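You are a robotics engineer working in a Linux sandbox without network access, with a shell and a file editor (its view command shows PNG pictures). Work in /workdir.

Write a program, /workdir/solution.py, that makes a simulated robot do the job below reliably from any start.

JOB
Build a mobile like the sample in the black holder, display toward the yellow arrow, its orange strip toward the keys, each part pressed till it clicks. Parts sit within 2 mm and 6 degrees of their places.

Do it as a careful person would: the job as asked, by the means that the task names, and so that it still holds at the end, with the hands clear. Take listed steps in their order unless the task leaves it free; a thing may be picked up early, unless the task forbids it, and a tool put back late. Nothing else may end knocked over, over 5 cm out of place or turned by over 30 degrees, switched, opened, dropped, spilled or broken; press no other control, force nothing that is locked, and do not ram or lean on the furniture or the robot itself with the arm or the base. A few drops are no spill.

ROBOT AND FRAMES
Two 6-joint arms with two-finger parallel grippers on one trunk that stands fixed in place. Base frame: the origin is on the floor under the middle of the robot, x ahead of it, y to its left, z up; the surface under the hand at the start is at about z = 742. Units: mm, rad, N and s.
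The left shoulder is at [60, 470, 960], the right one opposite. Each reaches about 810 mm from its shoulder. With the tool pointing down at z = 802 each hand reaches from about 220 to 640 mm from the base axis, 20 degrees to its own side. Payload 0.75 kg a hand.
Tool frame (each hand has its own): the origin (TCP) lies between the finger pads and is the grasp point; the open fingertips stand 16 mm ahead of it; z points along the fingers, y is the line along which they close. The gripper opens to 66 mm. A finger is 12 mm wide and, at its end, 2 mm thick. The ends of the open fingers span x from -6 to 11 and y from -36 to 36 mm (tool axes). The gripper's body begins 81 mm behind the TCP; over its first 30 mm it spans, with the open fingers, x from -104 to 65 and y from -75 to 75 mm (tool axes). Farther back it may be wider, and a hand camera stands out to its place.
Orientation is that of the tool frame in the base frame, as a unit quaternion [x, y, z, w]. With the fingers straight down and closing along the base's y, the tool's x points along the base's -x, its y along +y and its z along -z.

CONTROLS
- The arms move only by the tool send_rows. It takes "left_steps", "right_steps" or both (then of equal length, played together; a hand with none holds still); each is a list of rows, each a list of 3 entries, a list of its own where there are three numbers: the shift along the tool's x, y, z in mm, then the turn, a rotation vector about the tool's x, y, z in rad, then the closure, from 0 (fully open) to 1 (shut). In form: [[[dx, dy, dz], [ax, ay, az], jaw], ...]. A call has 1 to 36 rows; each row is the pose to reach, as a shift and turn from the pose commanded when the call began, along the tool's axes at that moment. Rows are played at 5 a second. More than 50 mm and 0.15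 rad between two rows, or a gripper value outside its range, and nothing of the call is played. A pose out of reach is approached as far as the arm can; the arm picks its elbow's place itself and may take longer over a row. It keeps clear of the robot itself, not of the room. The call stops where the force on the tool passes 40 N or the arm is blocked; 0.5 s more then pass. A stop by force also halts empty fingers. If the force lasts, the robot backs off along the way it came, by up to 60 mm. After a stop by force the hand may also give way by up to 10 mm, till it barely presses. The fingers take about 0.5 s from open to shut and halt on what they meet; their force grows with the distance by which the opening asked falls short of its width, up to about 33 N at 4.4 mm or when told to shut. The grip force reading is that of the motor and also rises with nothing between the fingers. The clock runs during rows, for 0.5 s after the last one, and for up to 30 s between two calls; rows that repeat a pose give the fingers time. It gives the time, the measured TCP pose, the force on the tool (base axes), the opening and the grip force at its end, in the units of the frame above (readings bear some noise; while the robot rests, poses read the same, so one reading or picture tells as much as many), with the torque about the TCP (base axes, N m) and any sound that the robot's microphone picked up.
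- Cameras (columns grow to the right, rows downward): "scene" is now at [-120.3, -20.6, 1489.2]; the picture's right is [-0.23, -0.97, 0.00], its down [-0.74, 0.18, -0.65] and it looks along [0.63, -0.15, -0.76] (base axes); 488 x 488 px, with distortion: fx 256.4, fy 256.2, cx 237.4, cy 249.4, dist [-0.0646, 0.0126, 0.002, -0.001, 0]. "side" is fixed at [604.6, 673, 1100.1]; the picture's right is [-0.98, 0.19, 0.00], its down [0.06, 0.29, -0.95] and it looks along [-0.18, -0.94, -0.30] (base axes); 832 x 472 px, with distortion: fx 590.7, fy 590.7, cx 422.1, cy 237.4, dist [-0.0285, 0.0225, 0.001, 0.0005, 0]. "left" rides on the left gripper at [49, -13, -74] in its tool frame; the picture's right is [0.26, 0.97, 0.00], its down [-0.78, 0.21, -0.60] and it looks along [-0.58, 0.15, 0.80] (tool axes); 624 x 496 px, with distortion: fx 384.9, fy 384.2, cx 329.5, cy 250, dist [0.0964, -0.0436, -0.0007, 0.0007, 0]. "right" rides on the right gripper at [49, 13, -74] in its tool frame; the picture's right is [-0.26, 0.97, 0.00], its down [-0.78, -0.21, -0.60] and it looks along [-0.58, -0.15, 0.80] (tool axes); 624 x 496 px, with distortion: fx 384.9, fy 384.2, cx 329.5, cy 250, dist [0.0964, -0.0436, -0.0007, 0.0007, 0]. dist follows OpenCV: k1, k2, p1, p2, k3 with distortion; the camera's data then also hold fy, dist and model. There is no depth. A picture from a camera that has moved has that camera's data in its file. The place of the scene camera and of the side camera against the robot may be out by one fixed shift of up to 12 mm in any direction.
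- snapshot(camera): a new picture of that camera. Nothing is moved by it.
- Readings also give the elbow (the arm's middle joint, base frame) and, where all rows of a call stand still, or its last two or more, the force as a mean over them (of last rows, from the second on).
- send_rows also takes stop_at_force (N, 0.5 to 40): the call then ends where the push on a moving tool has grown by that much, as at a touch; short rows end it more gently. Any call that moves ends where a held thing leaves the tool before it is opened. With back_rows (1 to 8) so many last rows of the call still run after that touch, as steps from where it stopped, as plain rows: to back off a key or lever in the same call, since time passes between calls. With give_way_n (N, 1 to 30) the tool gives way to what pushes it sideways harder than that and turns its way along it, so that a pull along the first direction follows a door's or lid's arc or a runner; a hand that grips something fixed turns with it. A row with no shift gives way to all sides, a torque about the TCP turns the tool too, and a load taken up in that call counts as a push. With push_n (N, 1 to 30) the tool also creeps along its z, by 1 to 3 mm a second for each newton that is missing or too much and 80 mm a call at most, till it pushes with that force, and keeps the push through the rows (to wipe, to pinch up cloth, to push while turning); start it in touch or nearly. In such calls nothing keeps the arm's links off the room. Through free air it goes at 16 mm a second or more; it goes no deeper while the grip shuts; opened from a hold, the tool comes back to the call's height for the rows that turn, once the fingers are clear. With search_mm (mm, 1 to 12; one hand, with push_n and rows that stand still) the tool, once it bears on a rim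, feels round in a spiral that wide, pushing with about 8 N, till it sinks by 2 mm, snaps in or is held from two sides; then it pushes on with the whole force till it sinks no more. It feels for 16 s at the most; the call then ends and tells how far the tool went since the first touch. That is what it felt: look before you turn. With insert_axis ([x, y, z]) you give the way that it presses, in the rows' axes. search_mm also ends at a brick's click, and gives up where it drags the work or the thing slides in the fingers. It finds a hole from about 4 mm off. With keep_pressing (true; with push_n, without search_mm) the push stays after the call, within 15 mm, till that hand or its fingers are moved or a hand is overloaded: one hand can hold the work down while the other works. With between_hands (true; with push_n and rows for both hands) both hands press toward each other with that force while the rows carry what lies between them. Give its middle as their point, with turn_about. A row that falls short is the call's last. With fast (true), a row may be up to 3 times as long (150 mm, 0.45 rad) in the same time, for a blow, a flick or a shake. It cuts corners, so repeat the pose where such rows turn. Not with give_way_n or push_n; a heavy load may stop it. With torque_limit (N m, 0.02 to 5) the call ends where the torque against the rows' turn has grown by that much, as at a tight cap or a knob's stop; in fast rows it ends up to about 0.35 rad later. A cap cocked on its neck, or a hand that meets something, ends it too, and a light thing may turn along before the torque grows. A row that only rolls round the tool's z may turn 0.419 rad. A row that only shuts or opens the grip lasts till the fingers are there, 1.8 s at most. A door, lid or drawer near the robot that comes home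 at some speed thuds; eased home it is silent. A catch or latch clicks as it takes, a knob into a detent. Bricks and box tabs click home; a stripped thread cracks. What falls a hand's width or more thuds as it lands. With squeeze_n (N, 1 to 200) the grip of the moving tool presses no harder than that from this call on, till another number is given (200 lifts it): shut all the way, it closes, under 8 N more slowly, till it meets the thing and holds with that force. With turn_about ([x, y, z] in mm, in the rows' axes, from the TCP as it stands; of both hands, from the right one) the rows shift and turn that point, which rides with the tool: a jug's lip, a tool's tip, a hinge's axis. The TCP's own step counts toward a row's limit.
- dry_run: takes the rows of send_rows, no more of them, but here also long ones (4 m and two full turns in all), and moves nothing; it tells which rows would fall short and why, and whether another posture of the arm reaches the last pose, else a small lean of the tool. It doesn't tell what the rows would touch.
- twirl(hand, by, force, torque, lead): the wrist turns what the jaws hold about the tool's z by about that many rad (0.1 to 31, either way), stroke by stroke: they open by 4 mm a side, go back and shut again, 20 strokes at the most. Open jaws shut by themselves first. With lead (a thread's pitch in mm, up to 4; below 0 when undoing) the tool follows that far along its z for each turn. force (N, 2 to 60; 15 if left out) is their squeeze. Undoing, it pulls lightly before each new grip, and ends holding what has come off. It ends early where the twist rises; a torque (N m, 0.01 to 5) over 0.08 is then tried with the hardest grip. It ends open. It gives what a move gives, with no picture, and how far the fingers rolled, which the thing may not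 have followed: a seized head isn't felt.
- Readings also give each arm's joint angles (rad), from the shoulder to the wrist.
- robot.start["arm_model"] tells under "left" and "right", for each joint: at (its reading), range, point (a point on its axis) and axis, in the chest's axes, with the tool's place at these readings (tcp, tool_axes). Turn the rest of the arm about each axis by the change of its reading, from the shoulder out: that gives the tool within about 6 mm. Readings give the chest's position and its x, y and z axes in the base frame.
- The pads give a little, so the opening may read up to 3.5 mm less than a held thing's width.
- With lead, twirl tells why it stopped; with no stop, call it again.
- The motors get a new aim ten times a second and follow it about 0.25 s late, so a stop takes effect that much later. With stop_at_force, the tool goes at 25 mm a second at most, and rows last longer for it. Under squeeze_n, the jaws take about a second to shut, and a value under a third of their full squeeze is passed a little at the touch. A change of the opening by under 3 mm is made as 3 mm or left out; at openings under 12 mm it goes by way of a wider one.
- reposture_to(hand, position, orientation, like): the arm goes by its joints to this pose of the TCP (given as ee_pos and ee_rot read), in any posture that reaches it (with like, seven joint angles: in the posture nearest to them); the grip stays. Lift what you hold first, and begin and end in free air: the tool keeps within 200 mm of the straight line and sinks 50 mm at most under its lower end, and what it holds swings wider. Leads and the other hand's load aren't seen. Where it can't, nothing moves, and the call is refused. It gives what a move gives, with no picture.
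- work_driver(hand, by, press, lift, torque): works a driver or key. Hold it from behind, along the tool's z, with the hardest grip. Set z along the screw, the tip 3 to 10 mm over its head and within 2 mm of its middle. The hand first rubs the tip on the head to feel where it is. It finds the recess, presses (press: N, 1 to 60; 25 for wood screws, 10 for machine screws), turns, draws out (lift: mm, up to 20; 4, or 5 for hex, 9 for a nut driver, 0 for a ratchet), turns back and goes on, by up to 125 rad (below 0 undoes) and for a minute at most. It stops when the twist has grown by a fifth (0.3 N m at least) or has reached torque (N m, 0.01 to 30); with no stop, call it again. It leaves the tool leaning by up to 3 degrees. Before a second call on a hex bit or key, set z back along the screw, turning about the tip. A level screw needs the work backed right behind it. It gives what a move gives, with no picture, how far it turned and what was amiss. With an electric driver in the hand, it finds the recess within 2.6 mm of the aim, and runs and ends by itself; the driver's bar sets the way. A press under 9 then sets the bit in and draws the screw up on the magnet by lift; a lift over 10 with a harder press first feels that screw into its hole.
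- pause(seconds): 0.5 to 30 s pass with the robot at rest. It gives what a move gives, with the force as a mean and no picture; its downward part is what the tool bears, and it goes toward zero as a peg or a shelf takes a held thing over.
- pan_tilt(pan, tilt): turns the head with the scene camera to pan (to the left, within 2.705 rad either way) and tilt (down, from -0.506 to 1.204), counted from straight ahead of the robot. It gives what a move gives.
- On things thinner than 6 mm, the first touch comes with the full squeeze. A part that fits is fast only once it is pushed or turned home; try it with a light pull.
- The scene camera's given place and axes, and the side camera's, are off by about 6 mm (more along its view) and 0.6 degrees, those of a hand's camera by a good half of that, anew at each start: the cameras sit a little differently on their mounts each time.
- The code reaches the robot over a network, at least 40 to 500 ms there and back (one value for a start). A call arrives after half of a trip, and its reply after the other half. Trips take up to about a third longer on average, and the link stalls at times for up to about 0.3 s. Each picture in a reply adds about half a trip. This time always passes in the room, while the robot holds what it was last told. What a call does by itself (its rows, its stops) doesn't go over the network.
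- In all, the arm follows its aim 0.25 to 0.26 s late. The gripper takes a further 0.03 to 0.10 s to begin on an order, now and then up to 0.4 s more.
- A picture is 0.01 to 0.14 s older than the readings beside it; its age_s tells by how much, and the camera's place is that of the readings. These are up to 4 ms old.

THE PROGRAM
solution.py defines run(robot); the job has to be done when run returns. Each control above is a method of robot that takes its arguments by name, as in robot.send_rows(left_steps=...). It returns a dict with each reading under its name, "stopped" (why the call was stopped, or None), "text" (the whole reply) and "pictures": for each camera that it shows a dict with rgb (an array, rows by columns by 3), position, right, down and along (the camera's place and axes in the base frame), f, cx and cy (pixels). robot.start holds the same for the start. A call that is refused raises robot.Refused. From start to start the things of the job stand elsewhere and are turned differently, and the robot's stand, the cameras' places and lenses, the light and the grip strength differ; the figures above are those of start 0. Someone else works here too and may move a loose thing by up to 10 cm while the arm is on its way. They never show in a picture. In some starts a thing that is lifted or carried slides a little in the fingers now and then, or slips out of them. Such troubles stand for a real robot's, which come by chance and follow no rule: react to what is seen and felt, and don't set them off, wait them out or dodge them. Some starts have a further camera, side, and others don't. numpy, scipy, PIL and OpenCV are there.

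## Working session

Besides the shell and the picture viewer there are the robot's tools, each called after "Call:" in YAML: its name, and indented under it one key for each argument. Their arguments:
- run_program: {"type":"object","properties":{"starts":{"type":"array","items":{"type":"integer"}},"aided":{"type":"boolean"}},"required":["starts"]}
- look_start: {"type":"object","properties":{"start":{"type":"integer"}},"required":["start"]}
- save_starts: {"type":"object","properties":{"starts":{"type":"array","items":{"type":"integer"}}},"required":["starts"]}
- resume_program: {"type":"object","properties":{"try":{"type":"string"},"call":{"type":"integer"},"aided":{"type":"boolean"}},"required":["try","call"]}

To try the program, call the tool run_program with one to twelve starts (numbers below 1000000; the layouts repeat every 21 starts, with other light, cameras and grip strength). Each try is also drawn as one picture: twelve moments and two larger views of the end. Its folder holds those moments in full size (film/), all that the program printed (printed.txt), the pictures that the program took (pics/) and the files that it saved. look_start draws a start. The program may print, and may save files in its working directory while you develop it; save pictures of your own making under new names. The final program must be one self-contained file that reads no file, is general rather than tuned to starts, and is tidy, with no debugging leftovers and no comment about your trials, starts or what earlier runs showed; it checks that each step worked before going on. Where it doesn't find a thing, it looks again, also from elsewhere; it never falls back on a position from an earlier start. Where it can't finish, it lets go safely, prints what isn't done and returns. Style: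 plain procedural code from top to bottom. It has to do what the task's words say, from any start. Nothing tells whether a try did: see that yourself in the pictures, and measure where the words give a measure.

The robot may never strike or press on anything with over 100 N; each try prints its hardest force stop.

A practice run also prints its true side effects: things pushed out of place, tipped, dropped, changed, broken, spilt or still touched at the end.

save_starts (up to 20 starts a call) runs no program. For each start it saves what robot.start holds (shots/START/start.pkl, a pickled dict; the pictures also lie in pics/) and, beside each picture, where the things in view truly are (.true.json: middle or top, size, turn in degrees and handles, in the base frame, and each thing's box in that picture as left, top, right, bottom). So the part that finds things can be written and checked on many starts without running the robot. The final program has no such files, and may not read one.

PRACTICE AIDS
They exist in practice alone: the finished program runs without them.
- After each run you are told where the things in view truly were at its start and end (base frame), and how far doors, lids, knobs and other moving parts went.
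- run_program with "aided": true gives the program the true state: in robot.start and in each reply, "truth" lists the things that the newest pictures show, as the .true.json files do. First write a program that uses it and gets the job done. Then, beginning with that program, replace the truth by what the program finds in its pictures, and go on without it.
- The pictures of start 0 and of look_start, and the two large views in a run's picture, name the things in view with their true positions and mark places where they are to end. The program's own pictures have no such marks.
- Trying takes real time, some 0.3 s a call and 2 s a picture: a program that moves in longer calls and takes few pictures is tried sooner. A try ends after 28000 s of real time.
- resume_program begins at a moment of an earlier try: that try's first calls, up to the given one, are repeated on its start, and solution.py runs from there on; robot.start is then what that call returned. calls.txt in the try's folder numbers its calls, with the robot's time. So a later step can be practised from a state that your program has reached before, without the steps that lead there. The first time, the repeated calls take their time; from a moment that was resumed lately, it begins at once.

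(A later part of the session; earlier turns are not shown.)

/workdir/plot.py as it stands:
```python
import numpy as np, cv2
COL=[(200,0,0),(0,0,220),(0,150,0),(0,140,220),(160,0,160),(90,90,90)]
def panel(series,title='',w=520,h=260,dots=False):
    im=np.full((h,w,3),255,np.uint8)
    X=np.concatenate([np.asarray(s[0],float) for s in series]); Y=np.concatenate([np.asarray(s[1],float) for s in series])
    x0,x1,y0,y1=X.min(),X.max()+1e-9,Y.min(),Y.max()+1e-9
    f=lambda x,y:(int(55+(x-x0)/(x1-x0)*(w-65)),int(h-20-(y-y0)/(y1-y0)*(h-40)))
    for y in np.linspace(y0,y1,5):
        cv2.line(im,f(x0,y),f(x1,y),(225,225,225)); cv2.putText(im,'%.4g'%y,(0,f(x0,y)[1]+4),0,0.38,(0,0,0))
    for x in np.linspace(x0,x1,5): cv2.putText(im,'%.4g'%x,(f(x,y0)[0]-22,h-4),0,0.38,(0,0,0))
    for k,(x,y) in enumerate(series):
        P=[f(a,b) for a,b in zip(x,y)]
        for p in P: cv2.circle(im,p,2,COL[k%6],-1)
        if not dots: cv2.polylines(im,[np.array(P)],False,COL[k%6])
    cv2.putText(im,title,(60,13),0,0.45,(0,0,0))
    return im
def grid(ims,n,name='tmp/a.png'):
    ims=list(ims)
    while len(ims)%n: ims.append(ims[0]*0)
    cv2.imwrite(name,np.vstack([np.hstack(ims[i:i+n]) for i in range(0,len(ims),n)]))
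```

Call:
run_program:
  starts: [11,12,14,16,17,18,19,20,0,2,4,13]
  aided: true

```text
start 11: the program ran to its end; ended at 1723 s after 1024 calls; force stops 0; side effects: none; picture: runs/025_start11/film.png
truly, at the start (base frame, mm): keypad phone body middle [430.0, 91.0, 749.0], turned 74.0 degrees; small display middle [551.0, 118.0, 755.0], turned -67.0 degrees; call keycap middle [447.0, -106.0, 745.0], turned 61.0 degrees; end keycap middle [410.0, -134.0, 745.0], turned -49.0 degrees; one keycap middle [460.0, -291.0, 745.0], turned -178.0 degrees; two keycap middle [584.0, -299.0, 745.0], turned -27.0 degrees; three keycap middle [619.0, 83.0, 745.0], turned 60.0 degrees; four keycap middle [506.0, -107.0, 745.0], turned 118.0 degrees; five keycap middle [381.0, -250.0, 745.0], turned 62.0 degrees; six keycap middle [641.0, -272.0, 745.0], turned 77.0 degrees; seven keycap middle [584.0, -121.0, 745.0], turned -24.0 degrees; eight keycap middle [417.0, -174.0, 745.0], turned 127.0 degrees; star keycap middle [565.0, -171.0, 745.0], turned -179.0 degrees; zero keycap middle [349.0, -298.0, 745.0], turned 79.0 degrees; hash keycap middle [413.0, -258.0, 745.0], turned -59.0 degrees; red front cover middle [420.0, 210.0, 745.0], turned -114.0 degrees
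truly, at the end (base frame, mm): keypad phone body middle [480.0, -30.0, 763.0], turned -90.0 degrees; small display middle [514.0, -30.0, 765.0], turned -90.0 degrees; call keycap middle [480.0, -13.0, 767.0], turned -90.0 degrees; end keycap middle [480.0, -46.0, 767.0], turned -90.0 degrees; one keycap middle [467.0, -13.0, 767.0], turned -90.0 degrees; two keycap middle [467.0, -30.0, 767.0], turned -89.0 degrees; three keycap middle [467.0, -47.0, 767.0], turned -90.0 degrees; four keycap middle [454.0, -13.0, 767.0], turned -90.0 degrees; five keycap middle [454.0, -30.0, 767.0], turned -90.0 degrees; six keycap middle [454.0, -47.0, 767.0], turned -91.0 degrees; seven keycap middle [441.0, -13.0, 767.0], turned -90.0 degrees; eight keycap middle [441.0, -30.0, 767.0], turned -90.0 degrees; star keycap middle [428.0, -13.0, 767.0], turned -90.0 degrees; zero keycap middle [428.0, -30.0, 767.0], turned -90.0 degrees; hash keycap middle [428.0, -47.0, 767.0], turned -90.0 degrees; red front cover middle [480.0, -30.0, 766.0], turned -90.0 degrees
calls 1024 real 1360s cpu 128s

start 12: the program ran to its end; ended at 1664 s after 877 calls; force stops 0; side effects: none; picture: runs/025_start12/film.png
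truly, at the start (base frame, mm): keypad phone body middle [389.0, 84.0, 749.0], turned -89.0 degrees; small display middle [585.0, 104.0, 755.0], turned -90.0 degrees; call keycap middle [339.0, -216.0, 745.0], turned 124.0 degrees; end keycap middle [341.0, 8.0, 745.0], turned 24.0 degrees; one keycap middle [442.0, -428.0, 745.0], turned 162.0 degrees; two keycap middle [499.0, -102.0, 745.0], turned 92.0 degrees; three keycap middle [602.0, -47.0, 745.0], turned 137.0 degrees; four keycap middle [441.0, -387.0, 745.0], turned -162.0 degrees; five keycap middle [511.0, -170.0, 745.0], turned 28.0 degrees; six keycap middle [446.0, -146.0, 745.0], turned -144.0 degrees; seven keycap middle [450.0, -293.0, 745.0], turned 127.0 degrees; eight keycap middle [418.0, -113.0, 745.0], turned -164.0 degrees; nine keycap middle [611.0, -164.0, 745.0], turned -168.0 degrees; star keycap middle [562.0, -164.0, 745.0], turned -6.0 degrees; zero keycap middle [339.0, -252.0, 745.0], turned 60.0 degrees; hash keycap middle [340.0, -82.0, 745.0], turned 28.0 degrees
truly, at the end (base frame, mm): keypad phone body middle [480.0, -30.0, 763.0], turned -90.0 degrees; small display middle [514.0, -30.0, 765.0], turned -90.0 degrees; call keycap middle [480.0, -13.0, 767.0], turned -90.0 degrees; end keycap middle [480.0, -46.0, 767.0], turned -89.0 degrees; one keycap middle [467.0, -13.0, 767.0], turned -90.0 degrees; two keycap middle [467.0, -30.0, 767.0], turned -90.0 degrees; three keycap middle [467.0, -46.0, 767.0], turned -90.0 degrees; four keycap middle [454.0, -13.0, 767.0], turned -90.0 degrees; five keycap middle [454.0, -30.0, 767.0], turned -91.0 degrees; six keycap middle [454.0, -46.0, 767.0], turned -90.0 degrees; seven keycap middle [441.0, -13.0, 767.0], turned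 -90.0 degrees; eight keycap middle [441.0, -30.0, 767.0], turned -90.0 degrees; nine keycap middle [441.0, -46.0, 767.0], turned -90.0 degrees; star keycap middle [428.0, -13.0, 767.0], turned -91.0 degrees; zero keycap middle [428.0, -30.0, 767.0], turned -90.0 degrees; hash keycap middle [428.0, -46.0, 767.0], turned -90.0 degrees
4: the 4 slipped out of the fingers
calls 877 real 1325s cpu 103s

start 14: the program ran to its end; ended at 2931 s after 1378 calls; force stops 0; side effects: none; picture: runs/025_start14/film.png
truly, at the start (base frame, mm): keypad phone body middle [278.0, 330.0, 749.0], turned 60.0 degrees; small display middle [370.0, 241.0, 755.0], turned -19.0 degrees; call keycap middle [526.0, 42.0, 745.0], turned 88.0 degrees; end keycap middle [494.0, -159.0, 745.0], turned -36.0 degrees; one keycap middle [573.0, -199.0, 745.0], turned -145.0 degrees; two keycap middle [389.0, -79.0, 745.0], turned -20.0 degrees; three keycap middle [409.0, 190.0, 745.0], turned 85.0 degrees; four keycap middle [573.0, -41.0, 745.0], turned 0.0 degrees; five keycap middle [425.0, -44.0, 745.0], turned -114.0 degrees; six keycap middle [493.0, 129.0, 745.0], turned -78.0 degrees; seven keycap middle [240.0, 41.0, 745.0], turned -27.0 degrees; eight keycap middle [268.0, 58.0, 745.0], turned -21.0 degrees; nine keycap middle [455.0, -133.0, 745.0], turned 175.0 degrees; star keycap middle [329.0, -72.0, 745.0], turned -22.0 degrees; zero keycap middle [235.0, -12.0, 745.0], turned 44.0 degrees; hash keycap middle [541.0, -133.0, 745.0], turned 69.0 degrees
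truly, at the end (base frame, mm): keypad phone body middle [396.0, 70.0, 763.0], turned -45.0 degrees; small display middle [420.0, 95.0, 765.0], turned -45.0 degrees; call keycap middle [384.0, 82.0, 767.0], turned -46.0 degrees; end keycap middle [408.0, 59.0, 767.0], turned -45.0 degrees; one keycap middle [375.0, 73.0, 767.0], turned -45.0 degrees; two keycap middle [387.0, 61.0, 767.0], turned -46.0 degrees; three keycap middle [398.0, 50.0, 767.0], turned -45.0 degrees; four keycap middle [366.0, 64.0, 767.0], turned -45.0 degrees; five keycap middle [377.0, 52.0, 767.0], turned -45.0 degrees; six keycap middle [389.0, 40.0, 767.0], turned -45.0 degrees; seven keycap middle [356.0, 55.0, 767.0], turned -45.0 degrees; eight keycap middle [368.0, 43.0, 767.0], turned -45.0 degrees; nine keycap middle [380.0, 31.0, 767.0], turned -46.0 degrees; star keycap middle [347.0, 45.0, 767.0], turned -45.0 degrees; zero keycap middle [359.0, 34.0, 767.0], turned -46.0 degrees; hash keycap middle [416.0, 6.0, 748.0], turned -98.0 degrees
0: the fingers did not get down to the 0
0: the fingers did not get down to the 0
#: the # slipped out of the fingers
Stopped: the next parts cannot go on. Not fitted: #, cover
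calls 1378 real 2035s cpu 228s

start 16: the program ran to its end; ended at 1753 s after 881 calls; force stops 0; side effects: none; picture: runs/025_start16/film.png
truly, at the start (base frame, mm): keypad phone body middle [313.0, -37.0, 749.0], turned -141.0 degrees; small display middle [419.0, 263.0, 755.0], turned -42.0 degrees; call keycap middle [542.0, -105.0, 745.0], turned 81.0 degrees; one keycap middle [547.0, -211.0, 745.0], turned 171.0 degrees; two keycap middle [429.0, -1.0, 745.0], turned 144.0 degrees; three keycap middle [522.0, -75.0, 745.0], turned 139.0 degrees; four keycap middle [392.0, -93.0, 745.0], turned -102.0 degrees; five keycap middle [463.0, -24.0, 745.0], turned -34.0 degrees; six keycap middle [559.0, -138.0, 745.0], turned -94.0 degrees; seven keycap middle [456.0, 24.0, 745.0], turned -44.0 degrees; eight keycap middle [358.0, 159.0, 745.0], turned -67.0 degrees; nine keycap middle [466.0, -130.0, 745.0], turned 148.0 degrees; star keycap middle [596.0, -3.0, 745.0], turned 60.0 degrees; zero keycap middle [510.0, 46.0, 745.0], turned -26.0 degrees; hash keycap middle [304.0, 128.0, 745.0], turned 93.0 degrees; red front cover middle [266.0, 253.0, 745.0], turned -66.0 degrees
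truly, at the end (base frame, mm): keypad phone body middle [396.0, 71.0, 763.0], turned -45.0 degrees; small display middle [420.0, 95.0, 765.0], turned -45.0 degrees; call keycap middle [384.0, 82.0, 767.0], turned -45.0 degrees; end keycap middle [407.0, 59.0, 767.0], turned -46.0 degrees; one keycap middle [375.0, 73.0, 767.0], turned -45.0 degrees; two keycap middle [387.0, 61.0, 767.0], turned -44.0 degrees; three keycap middle [398.0, 50.0, 767.0], turned -45.0 degrees; four keycap middle [366.0, 64.0, 767.0], turned -44.0 degrees; five keycap middle [377.0, 52.0, 767.0], turned -45.0 degrees; six keycap middle [389.0, 41.0, 767.0], turned -44.0 degrees; seven keycap middle [356.0, 55.0, 767.0], turned -45.0 degrees; eight keycap middle [368.0, 43.0, 767.0], turned -45.0 degrees; nine keycap middle [380.0, 31.0, 767.0], turned -46.0 degrees; star keycap middle [347.0, 45.0, 767.0], turned -43.0 degrees; zero keycap middle [359.0, 34.0, 767.0], turned -43.0 degrees; hash keycap middle [371.0, 22.0, 767.0], turned -45.0 degrees
5: the fingers did not get down to the 5
calls 881 real 1359s cpu 104s

start 17: the program ran to its end; ended at 1499 s after 950 calls; force stops 0; side effects: none; picture: runs/025_start17/film.png
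truly, at the start (base frame, mm): keypad phone body middle [344.0, 88.0, 749.0], turned 104.0 degrees; small display middle [500.0, 103.0, 755.0], turned -54.0 degrees; call keycap middle [398.0, -178.0, 745.0], turned 128.0 degrees; end keycap middle [455.0, -318.0, 745.0], turned 122.0 degrees; one keycap middle [371.0, -237.0, 745.0], turned 32.0 degrees; two keycap middle [248.0, 47.0, 745.0], turned -40.0 degrees; three keycap middle [382.0, -114.0, 745.0], turned -84.0 degrees; four keycap middle [260.0, -156.0, 745.0], turned -82.0 degrees; five keycap middle [205.0, -56.0, 745.0], turned 135.0 degrees; six keycap middle [249.0, -2.0, 745.0], turned 148.0 degrees; seven keycap middle [350.0, -271.0, 745.0], turned 57.0 degrees; eight keycap middle [292.0, -124.0, 745.0], turned -121.0 degrees; nine keycap middle [450.0, -259.0, 745.0], turned -14.0 degrees; star keycap middle [524.0, -145.0, 745.0], turned 23.0 degrees; zero keycap middle [225.0, -284.0, 745.0], turned 54.0 degrees; hash keycap middle [446.0, 34.0, 745.0], turned -164.0 degrees
truly, at the end (base frame, mm): keypad phone body middle [380.0, -30.0, 763.0], turned -90.0 degrees; small display middle [414.0, -30.0, 765.0], turned -89.0 degrees; call keycap middle [380.0, -14.0, 767.0], turned -90.0 degrees; end keycap middle [380.0, -47.0, 767.0], turned -90.0 degrees; one keycap middle [367.0, -14.0, 767.0], turned -90.0 degrees; two keycap middle [367.0, -30.0, 767.0], turned -91.0 degrees; three keycap middle [367.0, -47.0, 767.0], turned -89.0 degrees; four keycap middle [354.0, -14.0, 767.0], turned -91.0 degrees; five keycap middle [354.0, -30.0, 767.0], turned -89.0 degrees; six keycap middle [354.0, -47.0, 767.0], turned -89.0 degrees; seven keycap middle [341.0, -14.0, 767.0], turned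 -90.0 degrees; eight keycap middle [341.0, -30.0, 767.0], turned -90.0 degrees; nine keycap middle [341.0, -47.0, 767.0], turned -91.0 degrees; star keycap middle [328.0, -14.0, 767.0], turned -90.0 degrees; zero keycap middle [328.0, -30.0, 767.0], turned -91.0 degrees; hash keycap middle [328.0, -47.0, 767.0], turned -89.0 degrees
display: the fingers missed the display
call: the fingers did not get down to the call
2: the 2 did not go into its seat
3: the 3 did not go into its seat
7: the 7 did not go into its seat
9: the 9 did not go into its seat
calls 950 real 1237s cpu 127s

start 18: the program ran to its end; ended at 1432 s after 978 calls; force stops 0; side effects: kp cover is still touched; picture: runs/025_start18/film.png
truly, at the start (base frame, mm): keypad phone body middle [305.0, 28.0, 749.0], turned -45.0 degrees; small display middle [387.0, 182.0, 755.0], turned -78.0 degrees; call keycap middle [428.0, -185.0, 745.0], turned 58.0 degrees; end keycap middle [524.0, -316.0, 745.0], turned -87.0 degrees; one keycap middle [541.0, -283.0, 745.0], turned 173.0 degrees; two keycap middle [469.0, 109.0, 745.0], turned -153.0 degrees; three keycap middle [480.0, -156.0, 745.0], turned -178.0 degrees; four keycap middle [566.0, -53.0, 745.0], turned 177.0 degrees; five keycap middle [520.0, -127.0, 745.0], turned 1.0 degrees; six keycap middle [611.0, -74.0, 745.0], turned 67.0 degrees; seven keycap middle [542.0, -152.0, 745.0], turned -52.0 degrees; eight keycap middle [619.0, -212.0, 745.0], turned 167.0 degrees; nine keycap middle [643.0, -154.0, 745.0], turned 127.0 degrees; star keycap middle [615.0, -385.0, 745.0], turned -71.0 degrees; zero keycap middle [506.0, -68.0, 745.0], turned -114.0 degrees; hash keycap middle [710.0, -198.0, 745.0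], turned -106.0 degrees
truly, at the end (base frame, mm): keypad phone body middle [467.0, 0.0, 763.0], turned -45.0 degrees; small display middle [491.0, 24.0, 765.0], turned -45.0 degrees; call keycap middle [455.0, 11.0, 767.0], turned -46.0 degrees; end keycap middle [478.0, -12.0, 767.0], turned -46.0 degrees; one keycap middle [446.0, 2.0, 767.0], turned -44.0 degrees; two keycap middle [458.0, -10.0, 767.0], turned -44.0 degrees; three keycap middle [469.0, -21.0, 767.0], turned -45.0 degrees; four keycap middle [437.0, -7.0, 767.0], turned -44.0 degrees; five keycap middle [448.0, -19.0, 767.0], turned -45.0 degrees; six keycap middle [460.0, -31.0, 767.0], turned -45.0 degrees; seven keycap middle [427.0, -16.0, 767.0], turned -46.0 degrees; eight keycap middle [439.0, -28.0, 767.0], turned -44.0 degrees; nine keycap middle [451.0, -40.0, 767.0], turned -44.0 degrees; star keycap middle [418.0, -26.0, 767.0], turned -45.0 degrees; zero keycap middle [430.0, -37.0, 767.0], turned -45.0 degrees; hash keycap middle [442.0, -49.0, 767.0], turned -44.0 degrees
6: the fingers did not get down to the 6
0: the 0 did not go into its seat
cover: there is no free spot for the cover
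cover: there is no free spot for the cover
cover: there is no free spot for the cover
cover: there is no free spot for the cover
cover: there is no free spot for the cover
cover: there is no free spot for the cover
cover: there is no free spot for the cover
cover: there is no free spot for the cover
cover: there is no free spot for the cover
cover: there is no free spot for the cover
cover: there is no free spot for the cover
cover: there is no free spot for the cover
cover: there is no free spot for the cover
cover: there is no free spot for the cover
cover: there is no free spot for the cover
cover: there is no free spot for the cover
Stopped: the next parts cannot go on. Not fitted: cover
The hands are not clear: there is no free spot for the cover
calls 978 real 1252s cpu 131s

start 19: the program ran to its end; ended at 1702 s after 867 calls; force stops 0; side effects: none; picture: runs/025_start19/film.png
truly, at the start (base frame, mm): keypad phone body middle [419.0, 94.0, 749.0], turned -80.0 degrees; small display middle [576.0, 134.0, 755.0], turned -77.0 degrees; call keycap middle [631.0, -240.0, 745.0], turned 159.0 degrees; end keycap middle [522.0, -240.0, 745.0], turned -112.0 degrees; one keycap middle [494.0, -146.0, 745.0], turned 175.0 degrees; two keycap middle [364.0, -16.0, 745.0], turned -166.0 degrees; three keycap middle [518.0, -415.0, 745.0], turned -121.0 degrees; four keycap middle [388.0, -132.0, 745.0], turned 179.0 degrees; five keycap middle [422.0, -343.0, 745.0], turned -170.0 degrees; six keycap middle [411.0, -264.0, 745.0], turned -146.0 degrees; seven keycap middle [377.0, -387.0, 745.0], turned -155.0 degrees; eight keycap middle [524.0, -159.0, 745.0], turned 104.0 degrees; nine keycap middle [325.0, 24.0, 745.0],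 turned 178.0 degrees; star keycap middle [444.0, -160.0, 745.0], turned -10.0 degrees; zero keycap middle [401.0, -210.0, 745.0], turned 138.0 degrees; hash keycap middle [357.0, -235.0, 745.0], turned 178.0 degrees
truly, at the end (base frame, mm): keypad phone body middle [480.0, -30.0, 763.0], turned -90.0 degrees; small display middle [514.0, -30.0, 765.0], turned -90.0 degrees; call keycap middle [480.0, -14.0, 767.0], turned -90.0 degrees; end keycap middle [480.0, -47.0, 767.0], turned -90.0 degrees; one keycap middle [467.0, -14.0, 767.0], turned -90.0 degrees; two keycap middle [467.0, -30.0, 767.0], turned -92.0 degrees; three keycap middle [467.0, -47.0, 767.0], turned -90.0 degrees; four keycap middle [454.0, -14.0, 767.0], turned -90.0 degrees; five keycap middle [454.0, -30.0, 767.0], turned -91.0 degrees; six keycap middle [454.0, -47.0, 767.0], turned -90.0 degrees; seven keycap middle [441.0, -13.0, 767.0], turned -89.0 degrees; eight keycap middle [441.0, -30.0, 767.0], turned -90.0 degrees; nine keycap middle [441.0, -47.0, 767.0], turned -90.0 degrees; star keycap middle [428.0, -13.0, 767.0], turned -91.0 degrees; zero keycap middle [428.0, -30.0, 767.0], turned -90.0 degrees; hash keycap middle [428.0, -47.0, 767.0], turned -90.0 degrees
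8: the 8 did not go into its seat
9: the 9 did not go into its seat
calls 867 real 1280s cpu 96s

start 20: the program ran to its end; ended at 2803 s after 1421 calls; force stops 0; side effects: none; picture: runs/025_start20/film.png
truly, at the start (base frame, mm): keypad phone body middle [433.0, 77.0, 749.0], turned -118.0 degrees; small display middle [559.0, 146.0, 755.0], turned -76.0 degrees; call keycap middle [325.0, -138.0, 745.0], turned 36.0 degrees; end keycap middle [319.0, 64.0, 745.0], turned 168.0 degrees; one keycap middle [540.0, -117.0, 745.0], turned -48.0 degrees; two keycap middle [485.0, -366.0, 745.0], turned -43.0 degrees; three keycap middle [522.0, -386.0, 745.0], turned -65.0 degrees; four keycap middle [398.0, -347.0, 745.0], turned 120.0 degrees; five keycap middle [354.0, -273.0, 745.0], turned 97.0 degrees; six keycap middle [326.0, 9.0, 745.0], turned 103.0 degrees; seven keycap middle [339.0, -80.0, 745.0], turned 164.0 degrees; eight keycap middle [383.0, -214.0, 745.0], turned -143.0 degrees; nine keycap middle [328.0, -311.0, 745.0], turned 58.0 degrees; star keycap middle [384.0, -103.0, 745.0], turned 131.0 degrees; zero keycap middle [569.0, -229.0, 745.0], turned 21.0 degrees; hash keycap middle [478.0, -256.0, 745.0], turned 165.0 degrees
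truly, at the end (base frame, mm): keypad phone body middle [480.0, -30.0, 763.0], turned -90.0 degrees; small display middle [514.0, -30.0, 765.0], turned -90.0 degrees; call keycap middle [480.0, -14.0, 767.0], turned -89.0 degrees; end keycap middle [480.0, -47.0, 767.0], turned -89.0 degrees; one keycap middle [467.0, -14.0, 767.0], turned -90.0 degrees; two keycap middle [467.0, -30.0, 767.0], turned -90.0 degrees; three keycap middle [467.0, -47.0, 767.0], turned -90.0 degrees; four keycap middle [454.0, -14.0, 767.0], turned -89.0 degrees; five keycap middle [454.0, -30.0, 767.0], turned -89.0 degrees; six keycap middle [454.0, -47.0, 767.0], turned -90.0 degrees; seven keycap middle [441.0, -14.0, 767.0], turned -90.0 degrees; eight keycap middle [441.0, -30.0, 767.0], turned -90.0 degrees; nine keycap middle [441.0, -47.0, 767.0], turned -90.0 degrees; star keycap middle [428.0, -14.0, 767.0], turned -89.0 degrees; zero keycap middle [428.0, -31.0, 768.0], turned 89.0 degrees; hash keycap middle [428.0, -47.0, 767.0], turned -89.0 degrees
Stopped: the next parts cannot go on. Not fitted: 0, cover
calls 1421 real 1996s cpu 193s

start 0: the program ran to its end; ended at 1769 s after 962 calls; force stops 0; side effects: none; picture: runs/025_start0/film.png
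truly, at the start (base frame, mm): keypad phone body middle [438.0, 146.0, 749.0], turned -51.0 degrees; small display middle [618.0, 91.0, 755.0], turned -74.0 degrees; call keycap middle [353.0, 1.0, 745.0], turned 52.0 degrees; end keycap middle [517.0, -417.0, 745.0], turned 163.0 degrees; one keycap middle [426.0, -372.0, 745.0], turned -48.0 degrees; two keycap middle [627.0, -231.0, 745.0], turned -168.0 degrees; three keycap middle [344.0, -256.0, 745.0], turned 147.0 degrees; four keycap middle [569.0, -333.0, 745.0], turned 0.0 degrees; five keycap middle [332.0, -296.0, 745.0], turned -147.0 degrees; six keycap middle [602.0, -158.0, 745.0], turned 93.0 degrees; seven keycap middle [482.0, -167.0, 745.0], turned -166.0 degrees; eight keycap middle [314.0, 50.0, 745.0], turned -2.0 degrees; nine keycap middle [420.0, -198.0, 745.0], turned 152.0 degrees; star keycap middle [570.0, -156.0, 745.0], turned 108.0 degrees; zero keycap middle [539.0, 98.0, 745.0], turned 138.0 degrees; hash keycap middle [297.0, -202.0, 745.0], turned -150.0 degrees
truly, at the end (base frame, mm): keypad phone body middle [480.0, -30.0, 763.0], turned -90.0 degrees; small display middle [514.0, -30.0, 765.0], turned -90.0 degrees; call keycap middle [480.0, -13.0, 767.0], turned -89.0 degrees; end keycap middle [480.0, -46.0, 767.0], turned -90.0 degrees; one keycap middle [467.0, -13.0, 767.0], turned -90.0 degrees; two keycap middle [467.0, -30.0, 767.0], turned -92.0 degrees; three keycap middle [467.0, -46.0, 767.0], turned -90.0 degrees; four keycap middle [454.0, -13.0, 767.0], turned -89.0 degrees; five keycap middle [454.0, -30.0, 767.0], turned -89.0 degrees; six keycap middle [454.0, -46.0, 767.0], turned -90.0 degrees; seven keycap middle [441.0, -13.0, 767.0], turned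 -90.0 degrees; eight keycap middle [441.0, -30.0, 767.0], turned -90.0 degrees; nine keycap middle [441.0, -46.0, 767.0], turned -91.0 degrees; star keycap middle [428.0, -13.0, 767.0], turned -90.0 degrees; zero keycap middle [428.0, -30.0, 767.0], turned -90.0 degrees; hash keycap middle [428.0, -46.0, 767.0], turned -89.0 degrees
*: the fingers missed the *
calls 962 real 1350s cpu 106s

start 2: the program ran to its end; ended at 1513 s after 955 calls; force stops 0; side effects: none; picture: runs/025_start2/film.png
truly, at the start (base frame, mm): keypad phone body middle [396.0, 87.0, 749.0], turned 107.0 degrees; small display middle [552.0, 79.0, 755.0], turned -72.0 degrees; call keycap middle [468.0, -235.0, 745.0], turned -73.0 degrees; end keycap middle [571.0, -256.0, 745.0], turned 4.0 degrees; one keycap middle [350.0, -59.0, 745.0], turned -15.0 degrees; two keycap middle [633.0, -151.0, 745.0], turned -79.0 degrees; three keycap middle [415.0, -285.0, 745.0], turned 102.0 degrees; four keycap middle [427.0, -188.0, 745.0], turned -31.0 degrees; five keycap middle [423.0, -396.0, 745.0], turned 180.0 degrees; six keycap middle [512.0, -289.0, 745.0], turned -154.0 degrees; seven keycap middle [479.0, -183.0, 745.0], turned 85.0 degrees; eight keycap middle [605.0, 44.0, 745.0], turned -59.0 degrees; nine keycap middle [391.0, -194.0, 745.0], turned 111.0 degrees; star keycap middle [334.0, -382.0, 745.0], turned -177.0 degrees; zero keycap middle [462.0, -113.0, 745.0], turned 45.0 degrees; hash keycap middle [304.0, -9.0, 745.0], turned -135.0 degrees
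truly, at the end (base frame, mm): keypad phone body middle [480.0, -30.0, 763.0], turned -90.0 degrees; small display middle [514.0, -30.0, 765.0], turned -90.0 degrees; call keycap middle [480.0, -14.0, 767.0], turned -90.0 degrees; end keycap middle [480.0, -47.0, 767.0], turned -90.0 degrees; one keycap middle [467.0, -14.0, 767.0], turned -90.0 degrees; two keycap middle [467.0, -30.0, 767.0], turned -90.0 degrees; three keycap middle [467.0, -47.0, 767.0], turned -90.0 degrees; four keycap middle [454.0, -14.0, 767.0], turned -90.0 degrees; five keycap middle [454.0, -30.0, 767.0], turned -91.0 degrees; six keycap middle [454.0, -47.0, 767.0], turned -90.0 degrees; seven keycap middle [441.0, -14.0, 767.0], turned -90.0 degrees; eight keycap middle [441.0, -30.0, 767.0], turned -89.0 degrees; nine keycap middle [441.0, -47.0, 767.0], turned -90.0 degrees; star keycap middle [428.0, -14.0, 767.0], turned -90.0 degrees; zero keycap middle [428.0, -30.0, 767.0], turned -90.0 degrees; hash keycap middle [428.0, -47.0, 767.0], turned -89.0 degrees
1: the 1 slipped out of the fingers
1: the 1 did not go into its seat
calls 955 real 1222s cpu 106s

start 4: the program ran to its end; ended at 2422 s after 1211 calls; force stops 0; side effects: none; picture: runs/025_start4/film.png
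truly, at the start (base frame, mm): keypad phone body middle [269.0, 134.0, 749.0], turned -43.0 degrees; small display middle [371.0, 256.0, 755.0], turned -51.0 degrees; call keycap middle [572.0, 116.0, 745.0], turned -113.0 degrees; end keycap middle [501.0, 68.0, 745.0], turned 15.0 degrees; one keycap middle [622.0, -193.0, 745.0], turned -37.0 degrees; two keycap middle [653.0, 175.0, 745.0], turned -36.0 degrees; three keycap middle [426.0, -56.0, 745.0], turned 174.0 degrees; four keycap middle [540.0, -187.0, 745.0], turned 99.0 degrees; five keycap middle [358.0, -41.0, 745.0], turned 69.0 degrees; six keycap middle [477.0, -82.0, 745.0], turned -49.0 degrees; seven keycap middle [469.0, -29.0, 745.0], turned 45.0 degrees; eight keycap middle [632.0, 30.0, 745.0], turned -42.0 degrees; nine keycap middle [457.0, 247.0, 745.0], turned -100.0 degrees; star keycap middle [613.0, -62.0, 745.0], turned -153.0 degrees; zero keycap middle [323.0, 25.0, 745.0], turned 97.0 degrees; hash keycap middle [454.0, -180.0, 745.0], turned -31.0 degrees
truly, at the end (base frame, mm): keypad phone body middle [432.0, 106.0, 763.0], turned -45.0 degrees; small display middle [456.0, 130.0, 765.0], turned -45.0 degrees; call keycap middle [420.0, 118.0, 767.0], turned -45.0 degrees; end keycap middle [443.0, 94.0, 767.0], turned -45.0 degrees; one keycap middle [411.0, 109.0, 767.0], turned -44.0 degrees; two keycap middle [653.0, 175.0, 745.0], turned -36.0 degrees; three keycap middle [434.0, 85.0, 767.0], turned -45.0 degrees; four keycap middle [402.0, 100.0, 767.0], turned -45.0 degrees; five keycap middle [413.0, 88.0, 767.0], turned -45.0 degrees; six keycap middle [425.0, 76.0, 767.0], turned -45.0 degrees; seven keycap middle [392.0, 90.0, 767.0], turned -45.0 degrees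; eight keycap middle [404.0, 79.0, 767.0], turned -45.0 degrees; nine keycap middle [416.0, 67.0, 767.0], turned -45.0 degrees; star keycap middle [383.0, 81.0, 767.0], turned -45.0 degrees; zero keycap middle [395.0, 69.0, 767.0], turned -45.0 degrees; hash keycap middle [407.0, 58.0, 767.0], turned -48.0 degrees
2: the fingers did not get down to the 2
2: the fingers did not get down to the 2
2: the fingers did not get down to the 2
3: the fingers missed the 3
3: the fingers did not get down to the 3
3: the left arm was stopped: stopped in row 3 (left hand): the held thing left the tool; the commanded pose is now the measured one
3: the 3 slipped out of the fingers
4: the 4 slipped out of the fingers
2: the fingers did not get down to the 2
2: the fingers did not get down to the 2
Stopped: the next parts cannot go on. Not fitted: 2, cover
calls 1211 real 1905s cpu 368s

start 13: the program ran to its end; ended at 1558 s after 923 calls; force stops 0; side effects: none; picture: runs/025_start13/film.png
truly, at the start (base frame, mm): keypad phone body middle [311.0, -111.0, 749.0], turned -1.0 degrees; small display middle [554.0, 55.0, 755.0], turned -111.0 degrees; call keycap middle [344.0, -317.0, 745.0], turned -60.0 degrees; end keycap middle [595.0, -161.0, 745.0], turned -53.0 degrees; one keycap middle [385.0, -451.0, 745.0], turned -25.0 degrees; two keycap middle [553.0, -107.0, 745.0], turned -174.0 degrees; three keycap middle [548.0, -279.0, 745.0], turned -74.0 degrees; four keycap middle [547.0, -144.0, 745.0], turned -30.0 degrees; five keycap middle [300.0, -7.0, 745.0], turned -100.0 degrees; six keycap middle [349.0, -403.0, 745.0], turned -56.0 degrees; seven keycap middle [390.0, -227.0, 745.0], turned -151.0 degrees; eight keycap middle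 [496.0, 25.0, 745.0], turned -1.0 degrees; nine keycap middle [396.0, 66.0, 745.0], turned -116.0 degrees; star keycap middle [474.0, -234.0, 745.0], turned 127.0 degrees; zero keycap middle [415.0, -173.0, 745.0], turned -147.0 degrees; hash keycap middle [265.0, -17.0, 745.0], turned -179.0 degrees
truly, at the end (base frame, mm): keypad phone body middle [430.0, -80.0, 763.0], turned -90.0 degrees; small display middle [464.0, -80.0, 765.0], turned -90.0 degrees; call keycap middle [430.0, -63.0, 767.0], turned -89.0 degrees; end keycap middle [430.0, -96.0, 767.0], turned -90.0 degrees; one keycap middle [417.0, -63.0, 767.0], turned -90.0 degrees; two keycap middle [417.0, -80.0, 767.0], turned -90.0 degrees; three keycap middle [417.0, -96.0, 767.0], turned -89.0 degrees; four keycap middle [404.0, -63.0, 767.0], turned -89.0 degrees; five keycap middle [404.0, -80.0, 767.0], turned -90.0 degrees; six keycap middle [404.0, -96.0, 767.0], turned -90.0 degrees; seven keycap middle [391.0, -63.0, 767.0], turned -90.0 degrees; eight keycap middle [391.0, -80.0, 767.0], turned -90.0 degrees; nine keycap middle [391.0, -96.0, 767.0], turned -90.0 degrees; star keycap middle [378.0, -63.0, 767.0], turned -90.0 degrees; zero keycap middle [378.0, -80.0, 767.0], turned -90.0 degrees; hash keycap middle [378.0, -96.0, 767.0], turned -90.0 degrees
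2: the fingers did not get down to the 2
5: the fingers did not get down to the 5
calls 923 real 1246s cpu 92s
```

```bash
cd /workdir; cat ana.py; cat t34.py; cat t37.py; python ana.py 025_start20 0 | cut -c1-220 | head -80
```

```text
import sys,pickle,numpy as np,glob,os
from sol import *
np.set_printoptions(precision=1,suppress=True,linewidth=200)
D4=np.array([1,1,1,57.3]); D6=np.array([1,1,1,57.3,57.3,57.3])
def notes(run):
    f=f'runs/{run}/notes.pkl'
    if not os.path.exists(f):
        L=pickle.load(open(f'runs/{run}/log.pkl','rb'))
        for n,k,r,tag in L:
            if isinstance(r,dict) and 'pictures' in r: r['pictures']={c:{a:b for a,b in p.items() if a!='rgb'} for c,p in r['pictures'].items()}
        pickle.dump(L,open(f,'wb'))
    return pickle.load(open(f,'rb'))
f=lambda a:'('+' '.join('%.1f'%x for x in a)+')'
def lean_of(g): 
    T=frame(g[:3],g[3:]); h=T[:2,0]/np.linalg.norm(T[:2,0]); return np.degrees(np.arcsin(T[:2,2]@h))
def story(run,only=None):
    line=''
    for n,k,r,tag in notes(run):
        if only and tag not in only: continue
        if n=='plan': print(line); line=f"@{k['n']} {r[0]} {r[1][0]}{'!' if r[2] else '~'} h{np.degrees(r[3]):.0f} l{lean_of(r[5]):.0f}"
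        elif n=='grip': line+=f" grip{f(r[2][:3])}w{r[3]}"
        elif n=='load': line+=f" L{r[1] or 0:.2f}{f((r[2]*D6)[[0,1,2,5]]) if r[2] is not None else ''}"
        elif n=='set_in': line+=f" in{r[1]}{f((r[3]*D6)[[0,1,2,5]])}"
        elif n=='lies': line+=f" lies{f((r[2]*D6)[[0,1,5]])}"
        elif n=='touch': line+=f" t{f(r[1][:3])}"
        elif n=='push': line+=f" {r[1][-1]}:{r[2][2]:.1f}{'*'*r[3]}"
        elif isinstance(r,dict) and r.get('stopped'): line+=' STOP '+r['stopped']
        elif isinstance(r,dict) and 'text' in r and n!='start':
            h=[l for l in r['text'].split('\n') if l.startswith('heard') and l!='heard: snap']
            if h: line+=' '+h[0]
    print(line)
if __name__=='__main__': story(sys.argv[1],sys.argv[2:])
from ana import *
run=sys.argv[1]; a,b=int(sys.argv[2]),int(sys.argv[3])
i=0
for n,k,r,tag in notes(run)[1:]:
    if isinstance(r,dict) and 'text' in r:
        i+=1
        if a<=i<=b:
            h=[l for l in r['text'].split('\n') if l.startswith('heard')]
            hand='left' if 'left_steps' in k or k.get('camera')=='left' or k.get('hand')=='left' else 'right'
            if n=='snapshot':
                T=[(t['name'][:10],np.round(t['centre'],1).tolist(),t['foot_top_z'],t.get('yaw')) for t in r.get('truth',[]) if any(w in t['name'] for w in sys.argv[4:])]
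                print(i,n,hand,T)
            else: print(i,n,hand,tag,r.get(hand+'_ee_pos'),r.get(hand+'_ft_force'),r.get(hand+'_width'),h)
    elif a<=i<=b and n not in('state','seated','known','observe'): print('    ',n,str(r)[:200].replace('\n',' '))
# show pictures by call number
import sys,pickle,cv2,numpy as np
from plot import grid
def pics(run,idx):
    L=pickle.load(open(f'/workdir/runs/{run}/log.pkl','rb')); i=0; out=[]
    for n,k,r,tag in L[1:]:
        if isinstance(r,dict) and 'text' in r:
            i+=1
            if n=='snapshot' and idx(i):
                im=((r['pictures'][k['camera']]['rgb']/255)**0.75*255).astype(np.uint8)[...,::-1].copy(); cv2.putText(im,f'{run} {i} {tag}',(3,14),0,.5,(0,255,255)); out.append(im)
    return out
if __name__=='__main__':
    ims=[]
    for a in sys.argv[2:]:
        run,lo,n=a.split(':'); ims+=pics(run,lambda i:i>=int(lo))[:int(n)]
    grid(ims,int(sys.argv[1]),'/workdir/tmp/a.png')

@740 0 r! h0 l-8 grip(-0.3 -1.1 0.5)w10.2 L0.77(-0.3 -1.1 -0.0 -1.2) in4.25(0.2 0.4 4.6 0.2) lies(0.3 -1.8 -0.3) t(-0.6 0.2 0.6) 16:0.4 24:0.9 32:1.2
```

```bash
cd /workdir && python t34.py 025_start20 735 800 zero | cut -c1-260
```

```text
735 send_rows right * [429.2, -15.1, 785.4] [-3.1, -4.7, 4.1] 0.0 []
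736 send_rows right * [429.4, -15.2, 785.5] [-1.8, -2.3, 3.1] 0.0 []
737 send_rows right * [429.3, -15.4, 785.5] [-3.5, -3.9, 5.4] 0.0 []
     touch ('*', array([ 0.6,  0. ,  0.7, -0. ]))
738 send_rows right * [429.1, -15.2, 784.1] [-0.9, -1.2, 13.6] 0.0 ['heard: snap']
     push ('*', (10, 16), array([ 0.4, -0.3,  0.9, -0. ]), 1)
739 send_rows right * [429.8, -14.6, 795.8] [-0.9, -0.1, -2.8] 0.0 []
740 send_rows right * [428.0, -17.6, 812.7] [3.1, 2.4, -2.6] 66.0 []
     checkpoint 0
     plan ('0', 'right', True, np.float64(0.0), np.float64(0.11484156579651725), array([-2.4,  0. , 20.7,  3.1,  0. , -0.2]), array([[  -0.9,    0.4,    0. ,  571. ],        [  -0.4,   -0.9,    0. , -221.3],   
741 send_rows right 0 [520.4, -127.9, 799.8] [6.4, 5.5, -2.0] 66.0 []
742 send_rows right 0 [572.3, -225.4, 794.0] [4.6, 2.8, -2.5] 66.0 []
743 snapshot right [('zero keyca', [569.0, -229.0, 745.0], [742.0, 749.0], 21.0)]
     phone None
744 send_rows right 0 [572.9, -224.8, 773.7] [-1.7, -1.7, 1.4] 23.6 []
745 send_rows right 0 [571.8, -226.1, 770.4] [-1.5, -0.4, 1.0] 23.6 []
746 send_rows right 0 [571.5, -226.7, 766.8] [-0.9, -0.3, 1.7] 23.6 []
747 send_rows right 0 [574.1, -225.5, 763.9] [1.3, 1.6, 1.5] 23.6 []
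748 send_rows right 0 [573.3, -227.3, 762.9] [0.7, 1.3, 1.8] 23.6 []
749 send_rows right 0 [572.5, -227.5, 762.3] [5.0, 3.2, -0.1] 23.6 []
750 send_rows right 0 [571.4, -227.3, 762.0] [1.2, 0.2, -0.6] 23.6 []
751 send_rows right 0 [572.2, -225.5, 762.2] [3.6, 2.5, -0.6] 23.6 []
752 send_rows right 0 [572.7, -225.3, 762.1] [3.5, 2.1, 0.2] 10.2 []
     grip ('0', array([ 0.2, -0.9,  0.4, -0. ]), array([-0.3, -1.1,  0.5, -0. ]), 10.2, np.float64(23.4))
753 send_rows right 0 [574.7, -225.3, 795.8] [0.8, 0.4, -3.0] 10.2 []
754 send_rows right 0 [432.9, -28.0, 820.4] [2.4, 2.0, -0.2] 10.2 []
755 snapshot right [('zero keyca', [430.0, -30.0, 805.0], [802.0, 809.0], 90.0)]
     load ('0', 0.7732277512550354, array([-0.3, -1.1, -0. , -0. , -0. , -0. ]))
     phone (np.float64(0.9772727272727273), np.int64(44))
756 send_rows right 0 [431.8, -28.2, 797.2] [-1.4, -0.9, 1.4] 10.2 []
757 send_rows right 0 [432.4, -27.6, 794.8] [-0.7, -0.6, 1.5] 10.2 []
758 send_rows right 0 [432.3, -28.5, 790.7] [-0.5, -0.7, 0.9] 10.2 []
759 send_rows right 0 [432.2, -28.8, 789.0] [2.0, 2.0, 0.4] 10.2 []
     set_in ('0', np.float64(4.25), array([-0.4,  0.2, -0.4, -0. ]), array([ 0.2,  0.4,  4.6,  0. , -0. ,  0. ]))
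760 send_rows right 0 [431.0, -29.8, 788.8] [-2.0, -1.8, 0.0] 17.1 []
761 send_rows right 0 [431.9, -28.4, 800.7] [-0.6, 0.5, -2.8] 17.1 []
762 send_rows right 0 [430.2, -31.2, 818.5] [3.4, 4.3, -2.4] 66.0 []
763 send_rows right 0 [433.8, -26.8, 821.4] [-3.7, -3.9, -0.6] 66.0 []
764 snapshot right [('zero keyca', [428.0, -30.0, 768.0], [764.0, 771.0], 89.0)]
     large ('cover', np.float64(0.9889705882352942))
     phone (np.float64(0.9722222222222222), np.int64(36))
     lies ('0', 0, array([ 0.3, -1.8,  1.2,  0. ,  0. , -0. ]))
765 send_rows right 0 [430.1, -23.9, 797.8] [0.9, -0.3, 0.9] 0.0 []
766 send_rows right 0 [429.9, -23.6, 794.3] [1.8, 2.0, 1.0] 0.0 []
767 send_rows right 0 [428.0, -25.5, 787.6] [-4.4, -4.6, 1.1] 0.0 []
768 send_rows right 0 [429.0, -24.1, 787.4] [-0.7, -2.3, 2.2] 0.0 []
769 send_rows right 0 [428.6, -24.4, 787.1] [-6.0, -6.9, 2.8] 0.0 []
770 send_rows right 0 [429.5, -22.9, 787.3] [1.7, 1.2, -0.3] 0.0 []
771 send_rows right 0 [429.9, -24.0, 787.2] [0.9, 0.6, 0.9] 0.0 []
772 send_rows right 0 [429.9, -24.2, 787.2] [-1.2, -0.9, 2.9] 0.0 []
     touch ('0', array([-0.6,  0.2,  0.6, -0. ]))
773 send_rows right 0 [430.6, -23.4, 787.3] [0.6, 2.9, 3.3] 0.0 []
774 send_rows right 0 [430.6, -23.3, 787.2] [-0.9, 0.8, 5.3] 0.0 []
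775 send_rows right 0 [430.5, -23.4, 787.2] [-4.3, -3.1, 4.5] 0.0 []
776 send_rows right 0 [430.4, -23.5, 787.2] [-5.6, -5.2, 4.1] 0.0 []
777 send_rows right 0 [430.5, -23.4, 787.2] [-7.1, -6.1, 5.7] 0.0 []
778 send_rows right 0 [430.9, -22.7, 786.7] [0.2, 2.4, 9.3] 0.0 []
779 send_rows right 0 [430.4, -22.6, 786.3] [-3.8, -4.2, 16.3] 0.0 []
     push ('0', (10, 16), array([ 0.5, -0.9,  0.4, -0. ]), 0)
780 send_rows right 0 [430.3, -22.9, 785.8] [-2.0, -2.7, 23.3] 0.0 []
     push ('0', (20, 24), array([ 0.6, -0.5,  0.9, -0. ]), 0)
781 send_rows right 0 [430.2, -22.8, 785.5] [-5.0, -5.6, 29.2] 0.0 []
     push ('0', (28, 32), array([ 0.8, -0.6,  1.2, -0. ]), 0)
782 send_rows right 0 [430.8, -21.3, 797.0] [-0.5, 0.0, -2.5] 0.0 []
783 send_rows right 0 [431.6, -21.4, 820.3] [1.0, 2.0, -2.7] 66.0 []
784 send_rows right 0 [429.6, -22.1, 818.5] [6.7, 7.6, -1.7] 66.0 []
785 snapshot right [('zero keyca', [428.0, -29.0, 766.0], [763.0, 770.0], 90.0)]
     large ('cover', np.float64(0.9963235294117647))
     phone (np.float64(1.0), np.int64(35))
786 send_rows right 0 [412.8, -18.0, 851.4] [-2.9, -2.5, -0.4] 66.0 []
787 snapshot right [('zero keyca', [428.0, -29.0, 766.0], [763.0, 770.0], 90.0)]
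     phone None
788 send_rows right 0 [409.2, -33.9, 902.4] [4.0, 8.4, -0.5] 66.0 []
789 snapshot right [('zero keyca', [428.0, -29.0, 766.0], [763.0, 770.0], 90.0)]
     phone None
790 send_rows right 0 [414.9, -81.4, 927.3] [3.9, 4.6, -0.3] 66.0 []
791 snapshot right [('zero keyca', [428.0, -29.0, 766.0], [763.0, 770.0], 90.0)]
     phone (np.float64(0.75), np.int64(28))
792 send_rows right 0 [473.4, -21.9, 934.4] [-6.0, -7.1, -1.5] 66.0 []
793 snapshot right [('zero keyca', [428.0, -29.0, 766.0], [763.0, 770.0], 90.0)]
     phone (np.float64(0.8727272727272727), np.int64(55))
794 send_rows right 0 [523.5, -136.2, 927.4] [1.4, 0.6, -1.4] 66.0 []
795 snapshot right [('zero keyca', [428.0, -29.0, 766.0], [763.0, 770.0], 90.0)]
     phone (np.float64(0.8780487804878049), np.int64(41))
796 send_rows right 0 [245.6, -22.6, 932.1] [1.2, 6.2, 0.3] 66.0 []
797 snapshot right [('zero keyca', [428.0, -29.0, 766.0], [763.0, 770.0], 90.0)]
     phone None
798 send_rows right 0 [402.3, -270.2, 935.0] [2.6, 2.3, 0.3] 66.0 []
799 snapshot right [('zero keyca', [428.0, -29.0, 766.0], [763.0, 770.0], 90.0)]
     phone None
800 send_rows right 0 [611.7, -134.1, 931.3] [-7.9, -5.4, -0.9] 66.0 []
```

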